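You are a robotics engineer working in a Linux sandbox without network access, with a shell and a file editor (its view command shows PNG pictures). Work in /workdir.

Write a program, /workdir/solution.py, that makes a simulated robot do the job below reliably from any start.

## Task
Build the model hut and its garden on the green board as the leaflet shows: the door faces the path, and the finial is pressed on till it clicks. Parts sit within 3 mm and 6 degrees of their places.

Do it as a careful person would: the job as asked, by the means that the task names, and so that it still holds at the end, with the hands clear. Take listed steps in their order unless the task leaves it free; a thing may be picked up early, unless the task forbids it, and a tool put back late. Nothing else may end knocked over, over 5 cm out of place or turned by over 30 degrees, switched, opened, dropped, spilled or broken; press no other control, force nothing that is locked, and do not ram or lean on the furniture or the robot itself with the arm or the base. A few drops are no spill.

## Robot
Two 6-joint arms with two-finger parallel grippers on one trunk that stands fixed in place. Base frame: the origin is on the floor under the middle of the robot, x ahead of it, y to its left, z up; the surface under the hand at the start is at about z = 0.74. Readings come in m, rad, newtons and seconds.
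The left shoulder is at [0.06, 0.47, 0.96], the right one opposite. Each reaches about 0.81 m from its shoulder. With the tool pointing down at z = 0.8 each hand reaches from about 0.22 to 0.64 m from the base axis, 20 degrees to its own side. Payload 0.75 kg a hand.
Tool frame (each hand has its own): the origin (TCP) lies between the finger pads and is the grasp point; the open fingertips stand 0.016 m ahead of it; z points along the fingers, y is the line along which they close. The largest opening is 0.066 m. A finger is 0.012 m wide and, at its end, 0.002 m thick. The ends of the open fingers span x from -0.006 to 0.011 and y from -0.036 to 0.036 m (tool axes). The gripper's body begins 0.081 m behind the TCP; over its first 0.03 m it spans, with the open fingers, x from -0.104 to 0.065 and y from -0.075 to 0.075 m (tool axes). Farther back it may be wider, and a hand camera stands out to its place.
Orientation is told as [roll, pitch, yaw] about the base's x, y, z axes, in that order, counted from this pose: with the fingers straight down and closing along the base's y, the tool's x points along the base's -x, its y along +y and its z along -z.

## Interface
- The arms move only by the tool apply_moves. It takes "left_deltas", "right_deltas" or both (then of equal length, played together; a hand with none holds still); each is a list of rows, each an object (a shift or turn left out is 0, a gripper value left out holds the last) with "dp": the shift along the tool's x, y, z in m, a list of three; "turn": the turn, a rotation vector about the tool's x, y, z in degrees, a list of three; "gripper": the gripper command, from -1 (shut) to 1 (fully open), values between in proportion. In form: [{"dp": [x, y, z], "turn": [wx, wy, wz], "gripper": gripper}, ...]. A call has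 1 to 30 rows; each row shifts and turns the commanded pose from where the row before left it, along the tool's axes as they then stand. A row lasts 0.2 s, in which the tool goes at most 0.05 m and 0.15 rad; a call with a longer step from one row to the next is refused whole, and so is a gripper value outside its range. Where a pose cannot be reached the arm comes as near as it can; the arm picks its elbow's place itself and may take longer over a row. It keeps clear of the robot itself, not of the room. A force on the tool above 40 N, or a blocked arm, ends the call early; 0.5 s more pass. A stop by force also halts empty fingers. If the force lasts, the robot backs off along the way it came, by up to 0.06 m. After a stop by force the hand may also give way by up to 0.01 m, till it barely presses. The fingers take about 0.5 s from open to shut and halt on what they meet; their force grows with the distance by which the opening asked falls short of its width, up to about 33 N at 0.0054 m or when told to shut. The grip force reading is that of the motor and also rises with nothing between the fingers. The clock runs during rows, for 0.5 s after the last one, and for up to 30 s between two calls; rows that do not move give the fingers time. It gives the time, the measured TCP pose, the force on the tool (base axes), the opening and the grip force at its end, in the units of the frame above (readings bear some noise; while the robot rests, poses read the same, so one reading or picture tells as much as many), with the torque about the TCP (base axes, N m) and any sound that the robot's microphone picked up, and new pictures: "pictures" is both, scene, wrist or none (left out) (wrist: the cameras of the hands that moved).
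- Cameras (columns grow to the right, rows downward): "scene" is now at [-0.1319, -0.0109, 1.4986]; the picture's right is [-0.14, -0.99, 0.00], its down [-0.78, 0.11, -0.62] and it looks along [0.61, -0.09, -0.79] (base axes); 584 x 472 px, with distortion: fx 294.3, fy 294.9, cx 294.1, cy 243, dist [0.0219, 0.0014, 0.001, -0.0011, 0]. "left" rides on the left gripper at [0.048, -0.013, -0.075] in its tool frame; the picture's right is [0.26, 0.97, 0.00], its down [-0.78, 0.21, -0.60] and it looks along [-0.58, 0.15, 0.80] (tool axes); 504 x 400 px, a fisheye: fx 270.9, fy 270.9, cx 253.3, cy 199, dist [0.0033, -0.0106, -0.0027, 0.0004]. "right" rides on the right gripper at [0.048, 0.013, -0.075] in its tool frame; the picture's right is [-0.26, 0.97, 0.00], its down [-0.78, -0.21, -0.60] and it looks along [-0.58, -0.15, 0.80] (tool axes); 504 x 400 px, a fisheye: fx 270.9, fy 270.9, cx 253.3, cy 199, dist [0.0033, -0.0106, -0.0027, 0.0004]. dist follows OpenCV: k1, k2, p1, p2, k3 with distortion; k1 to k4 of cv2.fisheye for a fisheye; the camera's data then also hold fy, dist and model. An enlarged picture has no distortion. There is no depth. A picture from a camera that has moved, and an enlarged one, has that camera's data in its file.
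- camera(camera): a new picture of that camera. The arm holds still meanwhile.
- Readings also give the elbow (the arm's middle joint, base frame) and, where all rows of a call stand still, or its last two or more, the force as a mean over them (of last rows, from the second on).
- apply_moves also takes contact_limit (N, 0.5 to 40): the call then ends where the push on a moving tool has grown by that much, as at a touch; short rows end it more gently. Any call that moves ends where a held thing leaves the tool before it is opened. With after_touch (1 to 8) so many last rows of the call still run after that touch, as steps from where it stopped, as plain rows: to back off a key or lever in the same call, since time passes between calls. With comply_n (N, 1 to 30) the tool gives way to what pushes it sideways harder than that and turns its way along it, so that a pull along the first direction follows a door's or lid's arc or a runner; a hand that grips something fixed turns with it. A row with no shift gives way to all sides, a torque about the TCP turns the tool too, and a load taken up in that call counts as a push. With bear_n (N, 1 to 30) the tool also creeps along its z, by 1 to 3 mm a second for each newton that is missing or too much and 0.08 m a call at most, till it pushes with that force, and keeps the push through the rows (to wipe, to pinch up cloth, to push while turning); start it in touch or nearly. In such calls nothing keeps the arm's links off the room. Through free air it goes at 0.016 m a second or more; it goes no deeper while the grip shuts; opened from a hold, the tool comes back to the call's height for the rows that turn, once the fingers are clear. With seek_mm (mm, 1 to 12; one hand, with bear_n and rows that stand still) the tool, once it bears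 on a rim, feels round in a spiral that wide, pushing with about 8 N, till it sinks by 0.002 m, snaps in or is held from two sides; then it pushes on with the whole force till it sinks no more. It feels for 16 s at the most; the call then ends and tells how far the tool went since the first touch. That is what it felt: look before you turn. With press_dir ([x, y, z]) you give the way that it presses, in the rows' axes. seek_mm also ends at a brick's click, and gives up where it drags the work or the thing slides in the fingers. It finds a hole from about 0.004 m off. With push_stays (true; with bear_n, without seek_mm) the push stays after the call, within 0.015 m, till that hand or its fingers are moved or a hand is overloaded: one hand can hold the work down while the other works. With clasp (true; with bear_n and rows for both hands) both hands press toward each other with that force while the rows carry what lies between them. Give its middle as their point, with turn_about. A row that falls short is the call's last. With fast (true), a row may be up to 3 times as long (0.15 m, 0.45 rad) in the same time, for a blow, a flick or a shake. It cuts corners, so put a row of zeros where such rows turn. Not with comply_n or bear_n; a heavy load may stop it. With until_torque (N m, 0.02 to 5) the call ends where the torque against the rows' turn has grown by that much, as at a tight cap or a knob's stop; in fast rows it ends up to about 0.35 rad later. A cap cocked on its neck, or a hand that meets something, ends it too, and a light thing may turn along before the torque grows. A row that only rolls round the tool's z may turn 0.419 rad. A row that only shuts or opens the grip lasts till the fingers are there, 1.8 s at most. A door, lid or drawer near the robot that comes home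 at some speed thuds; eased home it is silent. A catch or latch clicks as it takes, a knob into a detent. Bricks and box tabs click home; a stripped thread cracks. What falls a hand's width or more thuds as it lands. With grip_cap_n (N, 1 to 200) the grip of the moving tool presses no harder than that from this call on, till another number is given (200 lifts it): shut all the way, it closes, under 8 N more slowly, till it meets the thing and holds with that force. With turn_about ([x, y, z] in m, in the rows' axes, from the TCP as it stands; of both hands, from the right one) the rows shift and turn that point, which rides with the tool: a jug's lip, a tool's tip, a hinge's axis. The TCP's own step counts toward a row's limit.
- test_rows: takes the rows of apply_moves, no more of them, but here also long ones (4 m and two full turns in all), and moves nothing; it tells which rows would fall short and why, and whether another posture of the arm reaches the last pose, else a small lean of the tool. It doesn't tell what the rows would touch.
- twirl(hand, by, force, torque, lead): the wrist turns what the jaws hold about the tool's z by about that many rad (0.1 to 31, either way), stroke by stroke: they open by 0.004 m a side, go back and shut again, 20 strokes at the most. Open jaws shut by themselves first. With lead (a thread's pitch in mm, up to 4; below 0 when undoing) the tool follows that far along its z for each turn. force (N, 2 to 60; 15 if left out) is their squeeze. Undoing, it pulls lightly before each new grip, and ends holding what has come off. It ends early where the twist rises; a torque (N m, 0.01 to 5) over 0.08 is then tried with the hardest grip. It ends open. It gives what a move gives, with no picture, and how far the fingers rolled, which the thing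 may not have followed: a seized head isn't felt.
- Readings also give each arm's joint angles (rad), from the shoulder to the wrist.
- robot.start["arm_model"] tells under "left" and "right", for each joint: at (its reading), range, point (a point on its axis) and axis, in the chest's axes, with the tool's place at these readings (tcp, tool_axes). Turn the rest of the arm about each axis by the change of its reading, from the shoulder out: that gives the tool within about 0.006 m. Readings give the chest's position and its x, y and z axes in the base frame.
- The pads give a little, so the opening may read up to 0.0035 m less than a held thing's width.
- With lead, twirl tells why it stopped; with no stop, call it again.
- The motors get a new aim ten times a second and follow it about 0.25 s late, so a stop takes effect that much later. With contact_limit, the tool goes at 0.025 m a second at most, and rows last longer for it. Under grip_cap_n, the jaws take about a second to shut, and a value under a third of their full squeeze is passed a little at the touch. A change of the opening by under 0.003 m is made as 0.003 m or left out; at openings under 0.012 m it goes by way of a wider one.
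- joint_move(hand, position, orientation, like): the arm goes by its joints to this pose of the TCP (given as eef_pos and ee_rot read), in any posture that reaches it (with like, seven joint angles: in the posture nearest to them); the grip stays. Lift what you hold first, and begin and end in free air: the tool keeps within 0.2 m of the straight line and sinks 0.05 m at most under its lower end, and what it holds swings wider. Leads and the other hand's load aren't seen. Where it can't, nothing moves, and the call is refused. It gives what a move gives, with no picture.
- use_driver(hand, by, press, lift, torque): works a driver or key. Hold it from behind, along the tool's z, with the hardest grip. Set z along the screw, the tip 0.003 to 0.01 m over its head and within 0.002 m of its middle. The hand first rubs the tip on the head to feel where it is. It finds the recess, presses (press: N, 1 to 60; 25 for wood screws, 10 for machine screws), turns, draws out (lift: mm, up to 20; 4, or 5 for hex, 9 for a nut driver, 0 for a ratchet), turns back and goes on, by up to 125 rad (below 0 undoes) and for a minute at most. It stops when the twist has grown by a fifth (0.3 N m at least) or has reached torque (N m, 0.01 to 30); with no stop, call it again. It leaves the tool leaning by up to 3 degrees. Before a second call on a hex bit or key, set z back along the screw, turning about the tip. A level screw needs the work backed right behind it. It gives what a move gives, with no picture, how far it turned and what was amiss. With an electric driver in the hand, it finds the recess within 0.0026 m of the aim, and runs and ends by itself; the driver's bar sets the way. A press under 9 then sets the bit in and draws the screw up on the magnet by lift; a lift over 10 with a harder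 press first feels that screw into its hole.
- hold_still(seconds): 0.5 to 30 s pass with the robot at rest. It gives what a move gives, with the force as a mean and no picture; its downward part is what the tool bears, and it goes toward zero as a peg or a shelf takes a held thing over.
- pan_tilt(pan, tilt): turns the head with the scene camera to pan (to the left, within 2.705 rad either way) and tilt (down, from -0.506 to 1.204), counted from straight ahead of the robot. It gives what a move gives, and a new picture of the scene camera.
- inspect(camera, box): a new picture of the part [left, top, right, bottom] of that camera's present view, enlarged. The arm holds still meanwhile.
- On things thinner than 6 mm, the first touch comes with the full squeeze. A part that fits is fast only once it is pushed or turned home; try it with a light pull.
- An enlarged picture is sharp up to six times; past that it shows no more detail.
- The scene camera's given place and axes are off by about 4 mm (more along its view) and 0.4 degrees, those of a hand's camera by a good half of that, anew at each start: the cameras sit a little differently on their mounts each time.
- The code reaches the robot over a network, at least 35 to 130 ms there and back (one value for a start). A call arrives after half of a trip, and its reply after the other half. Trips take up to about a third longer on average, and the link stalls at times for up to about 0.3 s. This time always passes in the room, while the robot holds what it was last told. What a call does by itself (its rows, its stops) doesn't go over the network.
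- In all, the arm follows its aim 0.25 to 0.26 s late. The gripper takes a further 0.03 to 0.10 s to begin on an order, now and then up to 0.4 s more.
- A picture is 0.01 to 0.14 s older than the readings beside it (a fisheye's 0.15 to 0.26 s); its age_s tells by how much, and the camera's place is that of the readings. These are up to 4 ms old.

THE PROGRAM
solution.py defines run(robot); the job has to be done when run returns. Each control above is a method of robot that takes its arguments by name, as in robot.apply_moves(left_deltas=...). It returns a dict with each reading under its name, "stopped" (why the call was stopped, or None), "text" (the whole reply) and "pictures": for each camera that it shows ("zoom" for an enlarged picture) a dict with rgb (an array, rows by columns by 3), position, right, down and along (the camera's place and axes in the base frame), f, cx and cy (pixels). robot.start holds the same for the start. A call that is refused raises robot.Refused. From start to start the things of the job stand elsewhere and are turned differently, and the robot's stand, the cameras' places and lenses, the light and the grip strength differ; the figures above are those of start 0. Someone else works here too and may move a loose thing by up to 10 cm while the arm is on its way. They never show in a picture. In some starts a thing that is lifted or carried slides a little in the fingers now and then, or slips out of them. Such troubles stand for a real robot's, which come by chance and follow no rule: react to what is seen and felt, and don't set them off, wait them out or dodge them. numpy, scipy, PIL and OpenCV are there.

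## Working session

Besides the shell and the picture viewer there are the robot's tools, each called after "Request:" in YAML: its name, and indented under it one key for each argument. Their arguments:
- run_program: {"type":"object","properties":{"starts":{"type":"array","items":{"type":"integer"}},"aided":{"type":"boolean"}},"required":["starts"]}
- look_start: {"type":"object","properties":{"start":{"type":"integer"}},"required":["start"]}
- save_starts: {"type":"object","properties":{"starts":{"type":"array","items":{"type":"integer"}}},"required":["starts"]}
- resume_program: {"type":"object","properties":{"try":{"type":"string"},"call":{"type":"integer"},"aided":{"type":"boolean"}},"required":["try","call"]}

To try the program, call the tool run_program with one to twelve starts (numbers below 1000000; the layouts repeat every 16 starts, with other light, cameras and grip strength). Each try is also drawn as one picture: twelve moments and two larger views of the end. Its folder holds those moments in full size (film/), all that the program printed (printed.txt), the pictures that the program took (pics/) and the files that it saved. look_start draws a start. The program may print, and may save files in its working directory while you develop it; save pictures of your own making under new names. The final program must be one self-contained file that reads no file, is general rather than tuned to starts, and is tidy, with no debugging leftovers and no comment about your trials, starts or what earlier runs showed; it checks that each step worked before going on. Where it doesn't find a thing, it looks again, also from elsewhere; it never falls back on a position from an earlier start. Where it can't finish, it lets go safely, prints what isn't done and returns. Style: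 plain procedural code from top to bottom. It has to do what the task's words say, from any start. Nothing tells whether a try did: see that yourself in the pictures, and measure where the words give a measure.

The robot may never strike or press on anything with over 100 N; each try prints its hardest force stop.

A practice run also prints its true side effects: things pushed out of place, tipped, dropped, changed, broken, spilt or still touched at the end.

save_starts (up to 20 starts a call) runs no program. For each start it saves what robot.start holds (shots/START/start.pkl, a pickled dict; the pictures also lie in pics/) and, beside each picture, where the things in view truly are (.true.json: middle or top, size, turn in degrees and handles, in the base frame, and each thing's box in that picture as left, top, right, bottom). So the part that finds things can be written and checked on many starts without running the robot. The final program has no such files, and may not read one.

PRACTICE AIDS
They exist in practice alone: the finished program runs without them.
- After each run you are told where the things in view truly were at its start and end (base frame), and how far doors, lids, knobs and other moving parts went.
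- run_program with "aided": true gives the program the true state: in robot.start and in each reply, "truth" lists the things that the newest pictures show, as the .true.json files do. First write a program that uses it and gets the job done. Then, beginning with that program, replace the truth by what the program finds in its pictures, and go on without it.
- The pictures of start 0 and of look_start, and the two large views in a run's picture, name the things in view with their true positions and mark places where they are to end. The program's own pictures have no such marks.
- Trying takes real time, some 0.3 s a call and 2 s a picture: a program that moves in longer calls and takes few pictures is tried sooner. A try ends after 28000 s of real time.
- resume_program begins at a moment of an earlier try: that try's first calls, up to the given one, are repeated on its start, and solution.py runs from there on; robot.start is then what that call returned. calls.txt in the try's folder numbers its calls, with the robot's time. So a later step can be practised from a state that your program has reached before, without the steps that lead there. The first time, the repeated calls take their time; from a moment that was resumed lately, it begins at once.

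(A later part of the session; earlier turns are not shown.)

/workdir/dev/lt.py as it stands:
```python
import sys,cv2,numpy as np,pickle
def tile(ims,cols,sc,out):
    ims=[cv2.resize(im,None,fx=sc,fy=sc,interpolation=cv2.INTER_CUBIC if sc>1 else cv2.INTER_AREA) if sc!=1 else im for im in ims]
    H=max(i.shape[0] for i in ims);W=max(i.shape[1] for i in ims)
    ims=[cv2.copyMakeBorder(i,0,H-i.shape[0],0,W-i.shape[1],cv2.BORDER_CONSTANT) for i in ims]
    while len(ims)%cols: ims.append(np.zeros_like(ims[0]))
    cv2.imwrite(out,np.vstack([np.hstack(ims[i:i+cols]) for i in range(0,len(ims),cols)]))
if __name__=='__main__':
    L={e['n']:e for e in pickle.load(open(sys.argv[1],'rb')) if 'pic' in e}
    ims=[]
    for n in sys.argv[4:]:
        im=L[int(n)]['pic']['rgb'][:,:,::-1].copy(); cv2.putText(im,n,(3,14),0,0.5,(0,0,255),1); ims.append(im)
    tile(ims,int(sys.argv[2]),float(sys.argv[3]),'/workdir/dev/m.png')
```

```bash
cd /workdir && cat src/h_handle.py dev/hooks.py dev/e10.py dev/e12.py dev/e13.py
```

```text
# ---------------------------------------------------------------- looking from close by

def shaken(world, thing, shift, turn):
    """Allows for a thing having slid on what it stands on (mm, degrees)."""
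    loosen(world, thing, doubt((shift, shift, 0.0), (0.0, 0.0, turn)))


def slid(world, arm, shift, turn):
    """Allows for the held part having slid between the pads (mm, degrees)."""
    part = arm['holds']
    loosen(world, part, adjoint(inverse(part['T'])) @ doubt(shift * np.array([1, 0.1, 1]), turn * np.array([0.15, 1, 0.15])))


def root_of(thing):
    return thing if thing['parent'] is None else root_of(thing['parent'])


def look(world, arm, needed, point, radius):
    """Looks at a spot with the hand's camera and the scene camera; tells whether the needed things are there."""
    views = [take(world, arm['camera']), take(world, arm['camera'], point, radius), take(world, world['head'], point, 0.14)]
    cover = world['cover'].copy()
    for more in (3.0, 8.0, 0.0):
        if fit(world, views, known(world), needed):
            return True
        for thing in needed:
            slid(world, arm, more, 2 * more) if thing is arm['holds'] else shaken(world, thing, more, more)
    world['cover'] = cover
    return False


def glide(world, arm, goal, point, above, pace=4.0):
    """Creeps up or down till a point of the hand is a height above where the goal has it, keeping over the goal."""
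    for _ in range(4 + int(abs(error_of(arm, goal, point)[2] + above) / (pace * MM))):
        shift = error_of(arm, goal, point)[:3] + UP * above
        if abs(shift[2]) < 0.7 * MM:
            break
        shift[2] = np.clip(shift[2], -pace * MM, pace * MM)
        if not creep(world, arm, shift, point):
            return False
    return True


def line_up(world, arm, goal, above):
    """Brings the hand over the goal. It comes from higher up and a little rolled, so that all joints are under way."""
    over = shifted(goal, UP * above)
    if length(error_of(arm, over, np.zeros(3))[3:]) > 1.5 * DEG or length(error_of(arm, over, np.zeros(3))[:2]) > 4 * MM:
        height = max(placed(arm['hand'])[2, 3] - over[2, 3], 4 * MM)
        if not follow(world, arm, straight(arm, placed(arm['hand']), shifted(over, UP * height)), 15.0):
            return False
    before = shifted(over, UP * 5 * MM) @ pose(turn=rot_z(1.5 * DEG))
    return follow(world, arm, straight(arm, placed(arm['hand']), before) + [None, true_joints(arm, over)], 10.0)


# ---------------------------------------------------------------- taking a part

def holding(arm):
    return arm['holds'] is not None and abs(arm['opening'] - arm['width'] + 1) < 3


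def pick(world, arm, part, grip, width):
    """Takes a part and lifts it clear of its holder."""
    base, centre = root_of(part), np.zeros(3)
    if not (set_grip(world, arm, opening_for(width)) and travel(world, arm, shifted(placed(part) @ grip, UP * (HOVER + 0.01)))):
        return False
    shaken(world, base, 1.0, 0.3)
    if not (look(world, arm, [part], middle_of(part), part['reach'] + 0.02) and line_up(world, arm, placed(part) @ grip, 0.014)
            and look(world, arm, [part], middle_of(part), part['reach'] + 0.01)):
        return False
    goal = placed(part) @ grip
    if not glide(world, arm, goal, centre, 0.0, 5.0):
        return False
    for _ in range(3):
        error = error_of(arm, goal, centre)[:3]
        if abs(error @ goal[:3, 1]) > 0.6 * MM or length(error) > 1.8 * MM:
            creep(world, arm, error, centre)
    set_grip(world, arm, 0.0)
    if abs(arm['opening'] - width + 1) > 3:
        return False
    off = step_of(inverse(placed(arm['hand'])) @ placed(part) @ grip) * (1, 0, 1, 0, 1, 0)
    put(world, part, arm['hand'], step_pose(off) @ inverse(grip), adjoint(grip) @ doubt((1.2, 0.3, 1.2), (0.4, 1.5, 0.6)))
    arm.update(holds=part, width=width)
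    goal = placed(arm['hand'])
    lifted = (glide(world, arm, goal, part['T'][:3, 3], 0.018, 5.0)
              and follow(world, arm, straight(arm, placed(arm['hand']), shifted(goal, UP * HOVER)), 15.0))
    shaken(world, base, 2.0, 0.7)
    return lifted and holding(arm) and look(world, arm, [part], middle_of(part), part['reach'] + 0.01)


# ---------------------------------------------------------------- setting a part in its place

def mouth_of(step):
    """The part's pose where it begins to enter. Posts that guide it count as they really stand."""
    T = shifted(seat_of(step), UP * step['depth'])
    if not step['guides']:
        return T
    due = np.array([T[:3, 3] + 0.79 * (seat_of(guide) - T)[:3, 3] * (1, 1, 0) for guide in step['guides']])
    off = np.array([carry(placed(guide['part']) @ inverse(seat_of(guide)), point) for guide, point in zip(step['guides'], due)]) - due
    arms = due - due.mean(0)
    turn = np.cross(arms, off)[:, 2].sum() / (arms ** 2).sum()
    return pose(T[:3, 3] + off.mean(0), rot_z(turn) @ T[:3, :3])


def peck(world, arm, goal, foot):
    """Comes down on the mouth, softly; tells whether the part went in."""
    for _ in range(12):
        shift = error_of(arm, goal, foot)[:3]
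        height = -shift[2]
        if height < 0.5 * MM or (height < 3 * MM and length(shift[:2]) < 0.35 * MM):
            break
        shift[2] = max(1.5 * MM - height, -2 * MM)
        if not creep(world, arm, shift, foot):
            return False
    for _ in range(3):
        shift = error_of(arm, goal, foot)[:3]
        if not creep(world, arm, shift * (1, 1, 0) * (shift[2] < 0) - UP * 3 * MM, foot):
            return False
        if error_of(arm, goal, foot)[2] > 3.5 * MM:
            return True
        if error_of(arm, goal, foot)[2] - shift[2] < 1 * MM:
            break
    return False


def push_home(world, arm, goal, foot, depth):
    """Takes the part down the way on which it entered, till it goes no farther; gives the way that is left."""
    goal = shifted(goal, -error_of(arm, goal, foot)[:3] * (1, 1, 0) - UP * depth)
    stuck = 0
    while stuck < (2 if error_of(arm, goal, foot)[2] > -2 * MM else 4):
        shift = error_of(arm, goal, foot)[:3]
        down = np.clip(-shift[2] + 1.5 * MM, 3 * MM, 6 * MM) + stuck * 2 * MM
        if not creep(world, arm, shift * (0.5, 0.5, 0) - UP * down, foot):
            break
        stuck = (stuck + 1) * (error_of(arm, goal, foot)[2] - shift[2] < 1 * MM)
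        if shift[2] > 4 * MM:
            break
    return -error_of(arm, goal, foot)[2]


DITHER = [np.zeros(3)] * 2 + [rot_z(2.4 * k)[:, 0] * 0.3 * np.sqrt(k + 2) * MM for k in range(18)]


def insert(world, arm, step, spin):
    """Brings the held part to its mouth and into it."""
    part, base = arm['holds'], step['base']
    for count, aside in enumerate(DITHER):
        goal = shifted(mouth_of(step), aside) @ spin @ inverse(part['T'])
        if count == 0 or length(error_of(arm, goal, np.zeros(3))[3:]) > 1.0 * DEG or abs(error_of(arm, goal, np.zeros(3))[5]) > 0.35 * DEG:
            line_up(world, arm, goal, 0.007)
        shaken(world, root_of(base), 0.4, 0.1)
        slid(world, arm, 0.4, 0.5)
        if not (holding(arm) and look(world, arm, [part, base], mouth_of(step)[:3, 3], step['view'])):
            return False
        goal, foot = shifted(mouth_of(step), aside) @ spin @ inverse(part['T']), part['T'][:3, 3]
        if peck(world, arm, goal, foot):
            return push_home(world, arm, goal, foot, step['depth']) < 3 * MM
        glide(world, arm, goal, foot, 0.006, 8.0)
        for guide in step['guides']:
            shaken(world, guide['part'], 0.15, 0.5)
    return False


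def release(world, arm, base):
    """Opens the fingers and takes the hand away, straight up."""
    part = arm['holds']
    put(world, part, base, inverse(placed(base)) @ placed(part), doubt((1, 1, 1.5), 1.5))
    arm['holds'] = None
    glide(world, arm, placed(arm['hand']), np.zeros(3), 0.0)
    set_grip(world, arm, opening_for(arm['width']))
    T = placed(arm['hand'])
    follow(world, arm, straight(arm, T, shifted(T, UP * HOVER)), 15.0)
    shaken(world, root_of(base), 1.0, 0.3)


def place(world, arm, step):
    """Takes the held part to its place; tells whether it sits there."""
    part, base = arm['holds'], step['base']
    grip = inverse(part['T'])
    options = ranked(arm, part['name'], seat_of(step), grip, step['depth'] + 0.02)
    at = best_end(world, arm, part, options, grip, opening_for(arm['width']), obstacles(world, arm))[1]
    spin = inverse(seat_of(step)) @ (options[0][1] if at is None else at)
    if not travel(world, arm, shifted(mouth_of(step), UP * 0.025) @ spin @ grip):
        return False
    shaken(world, root_of(base), 1.5, 0.5)
    slid(world, arm, 1.5, 2.0)
    if not (holding(arm) and look(world, arm, [part, base], mouth_of(step)[:3, 3], step['view'] + 0.02)):
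        return False
    if not insert(world, arm, step, spin):
        return False
    release(world, arm, base)
    put(world, part, base, step['T'], doubt((0.5, 0.5, 1.0), (0.5, 0.5, 1.5)))
    step['part'] = part
    return look(world, arm, [part, base], middle_of(part), part['reach'] + 0.02)


# ======== dev hooks
import pickle, time, traceback, os
np.set_printoptions(linewidth=200,suppress=True,precision=2)
def fmt(v,p=1): return '['+' '.join(('%.'+str(p)+'f')%x for x in np.ravel(v))+']'
def sd(T):
    s=step_of(T); return fmt(s[:3]*1e3)+fmt(s[3:]/DEG)
DBG={'n':0,'log':open('log.txt','w'),'t':0,'calls':0,'steps':[]}
def log(*a): print('%d c%d t%.0f'%(DBG['n'],DBG['calls'],DBG['t']),*a,file=DBG['log'],flush=True)
def overlay(view,groups,sc=1.0,label=''):
    im=np.clip(view['rgb'][:,:,::-1],0,255).astype(np.uint8).copy()
    cs,_=cv2.findContours(view['hidden'].copy(),cv2.RETR_LIST,cv2.CHAIN_APPROX_SIMPLE)
    cv2.drawContours(im,cs,-1,(255,128,0),1)
    for e in groups:
        if e['view'] is not view or not len(e['owner']): continue
        sp=pixels(view,edge_places(e)); like=e.get('like',np.ones(len(sp)))*(np.abs(e.get('miss',0))<0.9*e['grain'])
        for p,l,c in zip(sp,like,e['coloured']):
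            cv2.circle(im,tuple((p*16).astype(int)),13,((255,0,0) if c else (255,255,0)) if l>0.2 else ((0,0,255) if c else (255,0,255)),-1,cv2.LINE_AA,4)
    cv2.putText(im,label,(3,16),0,0.55,(0,0,255),2)
    return im
_all_edges=all_edges
def all_edges(*a):
    DBG['groups']=_all_edges(*a); return DBG['groups']
_fit=fit
def fit(world,views,things,needed=(),least=0.5,**k):
    t=time.process_time(); before=[placed(x) for x in needed]
    r=world.pop('robot'); keep=pickle.dumps((world,[{**v,'rgb':v['rgb'].astype(np.uint8),'log':None,'blurred':{}} for v in views],things,needed,least)); world['robot']=r
    ok=_fit(world,views,things,needed,least,**k)
    if (not ok or any(x['share']<0.6 for x in needed)) and DBG.setdefault('kept',0)<6: DBG['kept']+=1; open('k%03d.pkl'%(DBG['n']+1),'wb').write(keep)
    pass; DBG['n']+=1; t=time.process_time()-t
    for i,v in enumerate(views): cv2.imwrite('f%03d_%d.jpg'%(DBG['n'],i),overlay(v,DBG['groups'],1,'%d %s'%(DBG['n'],ok)),[1,88])
    log('fit',[v['camera']['parent']['name'][0] for v in views],ok,'%.1fs'%t,' '.join('%s %.2f/%d %s'%(x['name'],x['share'],x['count'],sd(inverse(b)@placed(x))) for x,b in zip(needed,before)))
    return ok
class Spy:
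    def __init__(s,robot): s.r=robot; s.start=robot.start; s.Refused=robot.Refused
    def __getattr__(s,name):
        def f(**k):
            r=getattr(s.r,name)(**k); DBG['rows']=k; DBG['calls']+=1; DBG['t']=r.get('t',DBG['t'])
            odd=[l for l in r['text'].split('\n') if l and not any(l.startswith(x) for x in('left_','right_','chest','head','t:','left joints allow','right joints allow'))] if name=='apply_moves' else []
            if r.get('stopped') or odd: log('REPLY',r.get('stopped'),odd,[(k,r[k]) for k in r if not k.startswith(('left','right','chest','head','t','pict','stopped'))])
            print(DBG['calls'],name,r['text'],file=DBG.setdefault('texts',open('texts.txt','a')),flush=True)
            if 'truth' in r: DBG['truth']=r['truth']
            return r
        return f
_creep=creep
def creep(world,arm,shift,point,*a,**k):
    T=placed(arm['hand']); q=arm['q']; shift=np.array(shift); lead=arm['lead']
    r=_creep(world,arm,shift,point,*a,**k)
    moved=-error_of(arm,T,point)
    log('  cr',fmt(shift*1e3),a,k or '','left',fmt((shift-moved[:3])*1e3),'sl',fmt((arm['lead']-friction_of(arm,q)[0])/friction_of(arm,q)[1]),'F',fmt(arm['force'],0),'w%.1f'%arm['opening'])
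    DBG['steps'].append((arm['name'],arm['holds'] and arm['holds']['name'],q,lead,arm['q'],arm['lead'],shift,moved,DBG['rows']))
    return r
def traced(name,before=None,after=None):
    f=globals()[name]
    def g(*a,**k):
        log('>',name,before(*a,**k) if before else '')
        r=f(*a,**k)
        log('<',name,r if not isinstance(r,float) else '%.4f'%r,after(*a,**k) if after else '')
        return r
    globals()[name]=g
er=lambda arm,goal,point=np.zeros(3): (lambda e:fmt(-e[:3]*1e3)+fmt(-e[3:]/DEG))(error_of(arm,goal,point))
traced('pick',lambda w,arm,part,grip,width:'%s %s tilt %.0f'%(arm['name'],part['name'],np.arcsin(grip[2,0])/DEG),lambda w,arm,part,grip,width:'w%.1f %s'%(arm['opening'],sd(part['T']@grip)))
traced('peck',lambda w,arm,goal,foot:er(arm,goal,foot),lambda w,arm,goal,foot:er(arm,goal,foot))
traced('push_home',None,lambda w,arm,goal,foot,d:er(arm,goal,foot))
traced('line_up',lambda w,arm,goal,ab:er(arm,goal),lambda w,arm,goal,ab:er(arm,goal))
traced('place',lambda w,arm,step:step['name'],lambda w,arm,step:sd(inverse(seat_of(step))@placed(step['part'])) if step['part'] else '')
def state(world):
    for arm in world['arms']:
        s=lambda x:np.sqrt(np.diag(world['cover'])[x['slot']])*1e3
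        log(arm['name'],'dq',fmt(arm['offsets']*1e3,0),'+-',fmt(s(arm),0),'cam',sd(inverse(arm['camera']['given'])@arm['camera']['T']),'+-',fmt(s(arm['camera'])[:3]),'wob',sd(arm['hand']['T']))
    log('head',sd(inverse(world['head']['given'])@world['head']['T']),'board',sd(placed(world['board'])),'rack',sd(placed(world['trays'][0])),sd(placed(world['trays'][1])))
def dump(world,name='world.pkl'):
    r=world.pop('robot'); pickle.dump(world,open(name,'wb')); world['robot']=r
def raw(world,cam,point=None,radius=None,tag=''):
    v=take(world,cam,point,radius); DBG['n']+=1
    cv2.imwrite('f%03d_0.jpg'%DBG['n'],cv2.putText(v['rgb'][:,:,::-1].astype(np.uint8).copy(),'%d %s'%(DBG['n'],tag),(3,16),0,0.55,(0,0,255),2),[1,92]); log('raw',tag)
    return v
def resume(robot,path):
    world=pickle.load(open(path,'rb')); world['robot']=Spy(robot); return world
def run(robot):
    world=make_world(Spy(robot))
    for arm in world['arms']: park(world,arm)
    survey(world); log([t['name'] for t in world['things'] if not t['found']]); state(world)
    for arm in world['arms'][::-1]:
        calibrate(world,arm); state(world)
        if arm['name']=='right': park(world,arm)
    steps=make_steps(world); free=list(world['parts'])
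    try:
      for k,step in enumerate(steps[:8]):
        part=[p for p in free if p['name']==step['name']][0]; free=without(free,part)
        cost,arm,grip,width=plan(world,part,placed(part),seat_of(step),step['depth'])
        if not (pick(world,arm,part,grip,width) and place(world,arm,step)): print('failed',k); break
        world['steps']=steps; dump(world,'w%d.pkl'%k); log('DUMP',k)
    except Exception: print(traceback.format_exc())
    pickle.dump(DBG['steps'],open('steps.pkl','wb'))
def show(world,arm,part):
    other=without(world['arms'],arm)[0]; s=np.sign(arm['shoulder'][1])
    T=placed(arm['hand']); travel(world,arm,shifted(T,UP*(0.98-T[2,3])))
    best=max([pose((0.36,0.06*s,1.0),pointing(-s*np.pi/2*0.9,1.3,r))@pose(turn=part['T'][:3,:3].T@rot_x(np.pi)).T for r in (0,np.pi)],key=lambda T:leeway(arm,T))
    best=max([pose((0.36,0.06*s,1.0),pointing(-s*np.pi/2*0.9,1.3,r)) for r in (0,np.pi)],key=lambda T:leeway(arm,T))
    travel(world,arm,best); P=placed(part); c=P[:3,3]
    for ang in (0.1,0.7):
        d=rot_z(s*ang)@(-P[:3,2]); d[2]=0.25; d=unit(d)
        G=pose(c+d*0.13+UP*0.0,pointing(np.arctan2(-d[1],-d[0]),np.arccos(d[2]),0))
        log('lee',leeway(other,G)); travel(world,other,G)
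        v=raw(world,other['camera'],c,part['reach']*1.05,part['name'])
        slid(world,arm,1,1); fit(world,[v],[part]); DBG.setdefault('under',[]).append((part['name'],placed(part),placed(v['camera']),{k:v[k] for k in ('rgb','focal','centre','lens','dist','size')}))
    park(world,other); pickle.dump(DBG['under'],open('under.pkl','wb'))
    travel(world,arm,shifted(T,UP*(0.98-T[2,3])))
def run(robot):
    world=resume(robot,'/workdir/runs/016_start2/w7.pkl'); steps=world['steps']
    free=without(world['parts'],*[s['part'] for s in steps])
    park(world,world['arms'][0])
    try:
      for k,step in enumerate(steps):
        if k<8: continue
        part=[p for p in free if p['name']==step['name']][0]; free=without(free,part)
        cost,arm,grip,width=plan(world,part,placed(part),seat_of(step),step['depth'])
        park(world,without(world['arms'],arm)[0])
        if not pick(world,arm,part,grip,width): print('pick failed',k); break
        if k in (8,9,10,11,14): show(world,arm,part)
        world['steps']=steps; dump(world,'h%d.pkl'%k); log('DUMP held',k)
        if not place(world,arm,step): print('failed',k); break
        dump(world,'w%d.pkl'%k); log('DUMP',k)
    except Exception: print(traceback.format_exc())
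    pickle.dump(DBG['steps'],open('steps.pkl','wb'))
def tr(): log('!truth',[(t['name'][:12],t['centre'],t['size'],t.get('foot_top_z')) for t in DBG.get('truth',[]) if 'fin' in t['name'] or 'small roof' in t['name']])
def run(robot):
    world=resume(robot,'/workdir/runs/017_start2/h11.pkl'); step=world['steps'][11]; arm=world['arms'][0]
    place(world,arm,step); part=step['part']; raw(world,arm['camera']); tr()
    set_grip(world,arm,12)
    R=placed(arm['hand'])[:3,:3]; tip=np.array([0,0,FINGERTIP*MM]); goal=pose(carry(placed(part),(0,0,0.0205)),R)@pose(-tip)
    line_up(world,arm,goal,0.015); look(world,arm,[part],middle_of(part),0.03); tr()
    goal=pose(carry(placed(part),(0,0,0.0205)),R)@pose(-tip); glide(world,arm,goal,tip,0.001)
    for push in (3,6,10,14,18,22,26,30,34):
        creep(world,arm,error_of(arm,goal,tip)[:3]*(1,1,0),tip,push); log('!push',push,er(arm,goal,tip),fmt(arm['force']),arm['opening'])
    for push in (15,3,0): creep(world,arm,error_of(arm,goal,tip)[:3]*(1,1,0),tip,push)
    glide(world,arm,goal,tip,0.03,8); shaken(world,world['board'],1,0.3); loosen(world,part,doubt(1,1))
    look(world,arm,[part],middle_of(part),0.03); log('!',sd(inverse(seat_of(step))@placed(part))); raw(world,arm['camera']); tr()
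    park(world,arm); raw(world,world['head'],middle_of(step['part']),0.05); tr()
```

View /workdir/start0/pics/000_scene.png

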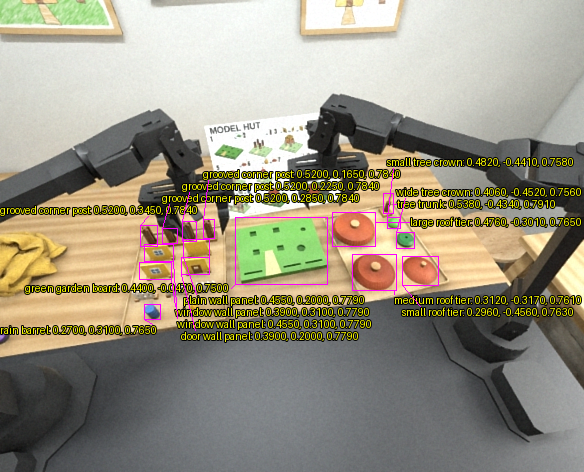

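```bash
cd /workdir && ls runs dev shots && cat dev/s.py dev/v.py dev/p1.py dev/p2.py
```

```text
dev:
a1.py
a2.py
a3.py
a4.py
a5.py
a6.py
a7.py
a8.py
a9.py
ba.py
dv.py
e10.py
e11.py
e12.py
e13.py
e2.py
e3.py
e4.py
e5.py
e6.py
e7.py
e8.py
e9.py
hooks.py
lt.py
m.png
m2.png
mk.sh
mont.py
p1.py
p2.py
par1.pkl
poses.pkl
r1.py
r2.py
r3.py
s.py
t1.py
t10.py
t11.py
t12.py
t2.py
t3.py
t4.py
t5.py
t6.py
t7.py
t8.py
t9.py
tile.py
v.py
xlib.py

runs:
002_start0
003_start0
004_start0
005_start0
006_start0
006_start14
006_start7
007_start7
008_start17
008_start19
008_start21
008_start25
008_start26
008_start27
008_start28
008_start31
009_start0
010_start0
011_start0
012_start0
013_start2
014_start2
015_start2
015_start7
016_start2
016_start5
017_start2
018_start2
019_start2

shots:
0
1
10
11
12
13
14
15
2
3
4
5
6
7
8
9
import sys,glob,re
for d in sorted(glob.glob('/workdir/runs/'+sys.argv[1]+'*')):
    print(d.split('/')[-1]); cur=''; low=1
    for l in open(d+'/log.txt'):
        w=l.split(); t=' '.join(w[3:])
        if t.startswith('> pick'):
            if cur: print(cur,'low %.2f'%low)
            cur='%s %s %s:'%(w[0],w[1],t[7:].replace('left','L').replace('right','R').replace(' tilt ','/')); low=1
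        elif t.startswith('< pick'): cur+=' '+w[6] if w[5]=='True' else ' PICKFAIL '+w[6]
        elif t.startswith('< peck'): cur+=' +' if w[5]=='True' else ' -'
        elif t.startswith('< push_home'): cur+=' home %.1f'%(float(w[5])*1e3)
        elif t.startswith('< place'): cur+=' '+' '.join(w[5:])
        elif t.startswith('fit') and cur:
            if 'False' in t: cur+=' F'+w[0]
            else: low=min([low]+[float(x) for x in re.findall(r' (\d\.\d\d)/',t)])
        elif t.startswith('REPLY') or t.startswith('!'): cur+=' {'+t[:int(sys.argv[2]) if len(sys.argv)>2 else 110]+'}'
    print(cur,'low %.2f'%low)
import sys,glob,cv2,os
sys.path.insert(0,'/workdir/dev')
from lt import tile
if os.path.exists('/workdir/dev/m.png'): os.remove('/workdir/dev/m.png')
d=sorted(glob.glob('/workdir/runs/'+sys.argv[1]+'*'))[-1]
fs=[f for n in sys.argv[4:] for f in sorted(glob.glob(d+'/f%03d_%s.jpg'%(int(n.split('.')[0]),n.split('.')[1] if '.' in n else '*')))]
tile([cv2.imread(f) for f in fs],int(sys.argv[2]),float(sys.argv[3]),'/workdir/dev/m.png')
exec(open('/workdir/dev/dv.py').read())
import json
def truth_world(n):
    st=pickle.load(open(f'/workdir/shots/{n}/start.pkl','rb')); tr=json.load(open(f'/workdir/shots/{n}/pics/000_scene.true.json'))
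    tr=tr['things'] if isinstance(tr,dict) else tr
    w=make_world(Fake(st,[])); w['head']['T']=pose((-0.13,0,1.5))
    g=lambda k:[t for t in tr if k in t['name']]
    P=lambda t,z:pose((t['centre'][0],t['centre'][1],z),rot_z(t['yaw']*DEG))
    w['board']['T']=P(g('board')[0],0.74)
    for k,at in (('door wall',(55,-5)),('plain wall',(55,60)),('barrel',(-55,-125))):
        if g(k): w['trays'][0]['T']=P(g(k)[0],0.74)@pose((-at[0]*MM,-at[1]*MM,0)); break
    w['trays'][1]['T']=P(g('medium')[0],0.74)@pose((0.06,0.075,0)); miss=[]
    w['leaflet']['T']=pose((w['board']['T'][0,3]+0.2,w['board']['T'][1,3],0.74),rot_z(-np.pi/2))
    for t in w['things']: t['found']=True
    for p in miss: p['found']=False
    return w
if __name__=='__main__':
  for n in map(int,sys.argv[1:]):
    w=truth_world(n); out=[]; t=time.time(); free=list(w['parts'])
    for st in make_steps(w):
        part=[p for p in free if p['name']==st['name']][0]; free=without(free,part)
        d=lambda c,arm,G,width:'XX' if arm is None else '%s%d%s(%.1f)'%(arm['name'][0],round(np.arcsin(G[2,0])/DEG),'e' if width==52 else '',c)
        if part['found']:
            p=plan(w,part,placed(part),seat_of(st),st['depth']); txt=d(*p)
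            if p[0]>2.5:
                base,spot,first=plan_via(w,part,seat_of(st),st['depth'],p[0]-0.5)
                if spot is not None: txt+='>'+d(*first)+'@%s'%('B' if base else 'T')+d(*plan(w,part,spot,seat_of(st),st['depth']))
                else: txt+='['+d(*plan(w,part,pose((0.3,0,0.9)),seat_of(st),st['depth']))+']'
                out.append(st['name'][0]+st['name'][-1]+':'+txt)
        part['parent'],part['T'],part['found']=st['base'],st['T'],True
    print(n,'%.0fs'%(time.time()-t),' '.join(out),flush=True)
exec(open('/workdir/dev/p1.py').read().split("if __name__")[0])
def best_gap(w,part,step,grips):
    fixed=[(t,inverse(placed(t))) for t in without(known(w),part,w['leaflet'])]; out=[]
    for arm in w['arms']:
        b=(-99,)
        for grip,width in grips:
            period=SYMMETRY.get(part['name'],2*np.pi) or np.pi/24
            for a in np.arange(0,2*np.pi-0.01,period):
                at=seat_of(step)@pose(turn=rot_z(a)); T=at@grip
                lee=min(leeway(arm,T),leeway(arm,shifted(T,UP*0.025)))
                if lee<0.02: continue
                palm,*fing=hand_pieces(arm,width+10)
                g1=clearance([palm],[T,shifted(T,UP*0.015)],fixed+[(part,inverse(at))],0.03)
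                if g1<b[0]*1e-3: continue
                g2=clearance(fing,[T,shifted(T,UP*0.015)],fixed,0.03)
                if min(g1,g2+0.005)*1e3>b[0]: b=(round(min(g1,g2+0.005)*1e3,1),round(g1*1e3),round(g2*1e3),'tilt',round(np.arcsin(grip[2,0])/DEG),'w',width,'lee',round(lee,2),'hd',round(np.arctan2(T[1,2],T[0,2])/DEG))
        out.append((arm['name'][0],)+tuple(float(x) if isinstance(x,np.floating) else x for x in b))
    return out
def grips(name,high):
    for across,width,cross,low in GRIPS[name]:
        cross+=high; low+=high
        for tilt in np.radians(np.arange(-76,77,4)):
            beyond=min((cross+2*abs(np.sin(tilt))-low-5*abs(np.sin(tilt)))/np.cos(tilt),16.0)
            turn=pointing((across-90)*DEG,tilt,0); middle=UP*(low+5*abs(np.sin(tilt))+beyond*np.cos(tilt))
            yield pose((middle+turn[:,2]*(beyond-FINGERTIP))*MM,turn),width
for n in map(int,sys.argv[1:]):
    w=truth_world(n); free=list(w['parts']); steps=make_steps(w)
    for k,st in enumerate(steps):
        part=[p for p in free if p['name']==st['name']][0]; free=without(free,part)
        if k<4 and n==7 or k>=15: print(n,k,st['name'],best_gap(w,part,st,list(grips(st['name'],4 if k>=15 else 0))),flush=True)
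        if k<15 and not (k<4 and n==7): part['parent'],part['T']=st['base'],st['T']
        else: part['found']=False
```

```bash
cd /workdir && cat dev/dv.py && export OMP_NUM_THREADS=1 && (timeout 500 python3 dev/p1.py 0 1 3 9 13 > /tmp/a.txt & timeout 500 python3 dev/p1.py 7 8 12 10 15 > /tmp/b.txt; wait; cat /tmp/a.txt /tmp/b.txt)
```

```text
import sys,glob,pickle,time
for f in sorted(glob.glob('/workdir/src/[a-y]_*.py')): exec(compile(open(f).read(),f,'exec'))
sys.path.insert(0,'/workdir/dev')
from lt import tile
np.set_printoptions(linewidth=200,suppress=True,precision=2)
def overlay(view,groups,sc=1.5,label=''):
    im=cv2.resize(np.clip(view['rgb'][:,:,::-1],0,255).astype(np.uint8),None,fx=sc,fy=sc,interpolation=cv2.INTER_CUBIC)
    cs,_=cv2.findContours(cv2.resize(view['hidden'],None,fx=sc,fy=sc,interpolation=0),cv2.RETR_LIST,cv2.CHAIN_APPROX_SIMPLE)
    cv2.drawContours(im,cs,-1,(255,128,0),1)
    for e in groups:
        if e['view'] is not view or not len(e['owner']): continue
        sp=pixels(view,edge_places(e))
        like=e.get('like',np.ones(len(sp)))
        for p,l,c in zip(sp,like,e['coloured']):
            col=((255,0,0) if c else (255,255,0)) if l>0.3 else ((0,0,255) if c else (255,0,255))
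            cv2.circle(im,tuple((((p+0.5)*sc-0.5)*16).astype(int)),14,col,-1,cv2.LINE_AA,4)
    cv2.putText(im,label,(3,16),0,0.55,(0,0,255),2)
    return im
def fmt(v,p=1): return '['+' '.join(('%.'+str(p)+'f')%x for x in np.ravel(v))+']'
def sd(T):
    s=step_of(T); return fmt(s[:3]*1e3)+'mm '+fmt(s[3:]/DEG,2)+'deg'
def start0():
    board=body('board',board_solids(),pose((0.44,-0.047,0.74),rot_z(-86*DEG)))
    rack=body('rack',rack_solids(),pose((0.395,0.255,0.74),rot_z(-90*DEG)))
    parts=[body(k,SHAPES[k],pose(np.array([x,y,4])*MM),rack) for k,x,y in RACK]
    for k,x,y in [('large roof',0.476,-0.301),('medium roof',0.312,-0.317),('small roof',0.296,-0.456),('trunk',0.538,-0.434),('wide crown',0.406,-0.452),('small crown',0.482,-0.441)]:
        parts.append(body(k,SHAPES[k],pose((x,y,0.744),rot_z(-83*DEG))))
    stand=body('stand',stand_solids(),pose((0.538,-0.434,0.744),rot_z(-83*DEG)))
    return board,rack,stand,parts
def plot(series,label='',W=700,H=130):
    im=np.full((H,W,3),255,np.uint8); lo=min(np.min(s) for s in series); hi=max(np.max(s) for s in series)+1e-9
    st=[s for s in (0.1,0.2,0.5,1,2,5,10,20,50,100,1e3,1e4) if (hi-lo)/s<7][0]
    Y=lambda v:int(H-6-(v-lo)/(hi-lo)*(H-12))
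    for g in np.arange(np.ceil(lo/st)*st,hi,st): cv2.line(im,(0,Y(g)),(W,Y(g)),(225,225,225)); cv2.putText(im,'%g'%round(g,1),(0,Y(g)+3),0,0.35,(0,0,0))
    for s,c in zip(series,[(255,0,0),(0,0,255),(0,160,0),(200,0,200)]):
        P=np.array([(int(30+i*(W-35)/max(1,len(s)-1)),Y(v)) for i,v in enumerate(s)]); cv2.polylines(im,[P],False,c,1,cv2.LINE_AA)
        for p in P: cv2.circle(im,tuple(p),2,c,-1)
    cv2.putText(im,label,(40,12),0,0.45,(0,0,0)); cv2.line(im,(0,H-1),(W,H-1),(0,0,0)); return im
class Fake:
    """serves crops of saved pictures as zooms"""
    def __init__(s,start,pics): s.start=start; s.pics=pics
    def pan_tilt(s,**k): return {'pictures':{'scene':s.pics[0]}}
    def inspect(s,camera,box):
        w=make_view(s.pics[0],body('c',T=given_pose(s.pics[0]))); b=np.array(box,float); c=(b[:2]+b[2:])/2
        al=rays(w,c); ri=unit(np.cross(placed(w['camera'])[:3,1],al)); f=w['focal'][0]*500/(b[2]-b[0])
        pic={'rgb':np.zeros((475,584,3)),'f':f,'cx':291.5,'cy':237,'position':s.pics[0]['position'],'along':al,'right':ri,'down':np.cross(al,ri)}
        v=make_view(pic,body('c',T=given_pose(pic))); P=pic['position']+rays(v,np.mgrid[:584,:475].T.astype(float))
        im=sample(w['rgb'],pixels(w,P))
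        for p in s.pics[1:]:
            z=make_view(p,body('c',T=given_pose(p))); px=pixels(z,P); m=in_sight(z,px); a=sample(z['rgb'],px)
            if m.sum()>100: im[m]=a[m]*(im[m].mean(0)/a[m].mean(0))
        pic['rgb']=np.clip(im,0,255); return {'pictures':{'zoom':pic}}
0 39s pt:l42(2.6)>l6(0.4)@Tr-18(0.6) wl:l-48(3.3)>l0(0.4)@Tr-6(0.9) fe:l-36e(2.5)>l-18e(0.6)@Tr-24(0.8) bl:XX>l0(0.3)@Tr-18(0.9)
1 89s tk:XX>r0(0.3)@Tl-42(2.1) wn:XX>r6(1.0)@Tl-24(2.0) sn:r-48(3.1)[l-18(0.9)] fe:XX>l-18e(0.6)@Tr-18e(1.0) fe:XX>l12e(0.7)@Tr-12(0.7) bl:XX>l0(0.3)@Tr-30(1.4)
3 40s fe:l-24(3.3)>l-18e(0.9)@Tr-12(1.1) bl:XX>l-24(1.3)@Br-24(2.5)
9 43s pt:l54(6.5)>l-12(0.4)@Tr-18(0.3) wl:XX>l-24(0.5)@Tr0(0.4) fe:XX>l-12e(0.7)@Tr-12e(1.3) fe:XX>l-24e(0.5)@Tr-18(0.9) bl:XX>l-18(0.3)@Tr-18(0.5)
13 41s pt:l48(3.2)>l0(0.6)@Tr-12(0.4) wl:XX>l0(0.5)@Br-12(0.5) fe:XX>l6e(0.5)@Tr-12e(0.9) bl:XX>l0(0.2)@Tr-12(1.0)
7 17s pt:XX[XX] fe:XX>l0(0.4)@Tr0(0.6) bl:XX>l-6(0.2)@Tr-18(0.7)
8 52s tk:XX>r-6(0.2)@Tl-30(1.7) wn:XX[l-18(0.8)] sn:XX>r-30(2.0)@Bl-18(2.1) fe:XX>l0(0.8)@Tr-18e(1.6) fe:XX[XX] bl:XX[r-42(2.3)]
12 14s lf:XX>r-12(0.5)@Tl-12(0.4) sf:r-60(4.0)>r0(0.4)@Tl-12(0.4)
10 100s dl:XX>l0(0.6)@Br-12(0.7) tk:XX>r0(0.2)@Tl-24(1.4) wn:XX>r0(1.0)@Tl-12(1.7) sn:XX>r0(1.3)@Tl-12(1.7) fe:XX>l0(1.0)@Tr-12e(0.8) fe:XX[XX] fe:XX[XX] bl:XX[XX]
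15 39s tk:XX>r-12(0.3)@Tl-30(1.2) wn:XX>r0(0.9)@Tl-18(1.8) sn:XX>r0(1.3)@Tl-12(1.7) fe:XX[XX] fe:XX[XX] bl:XX[XX]
```

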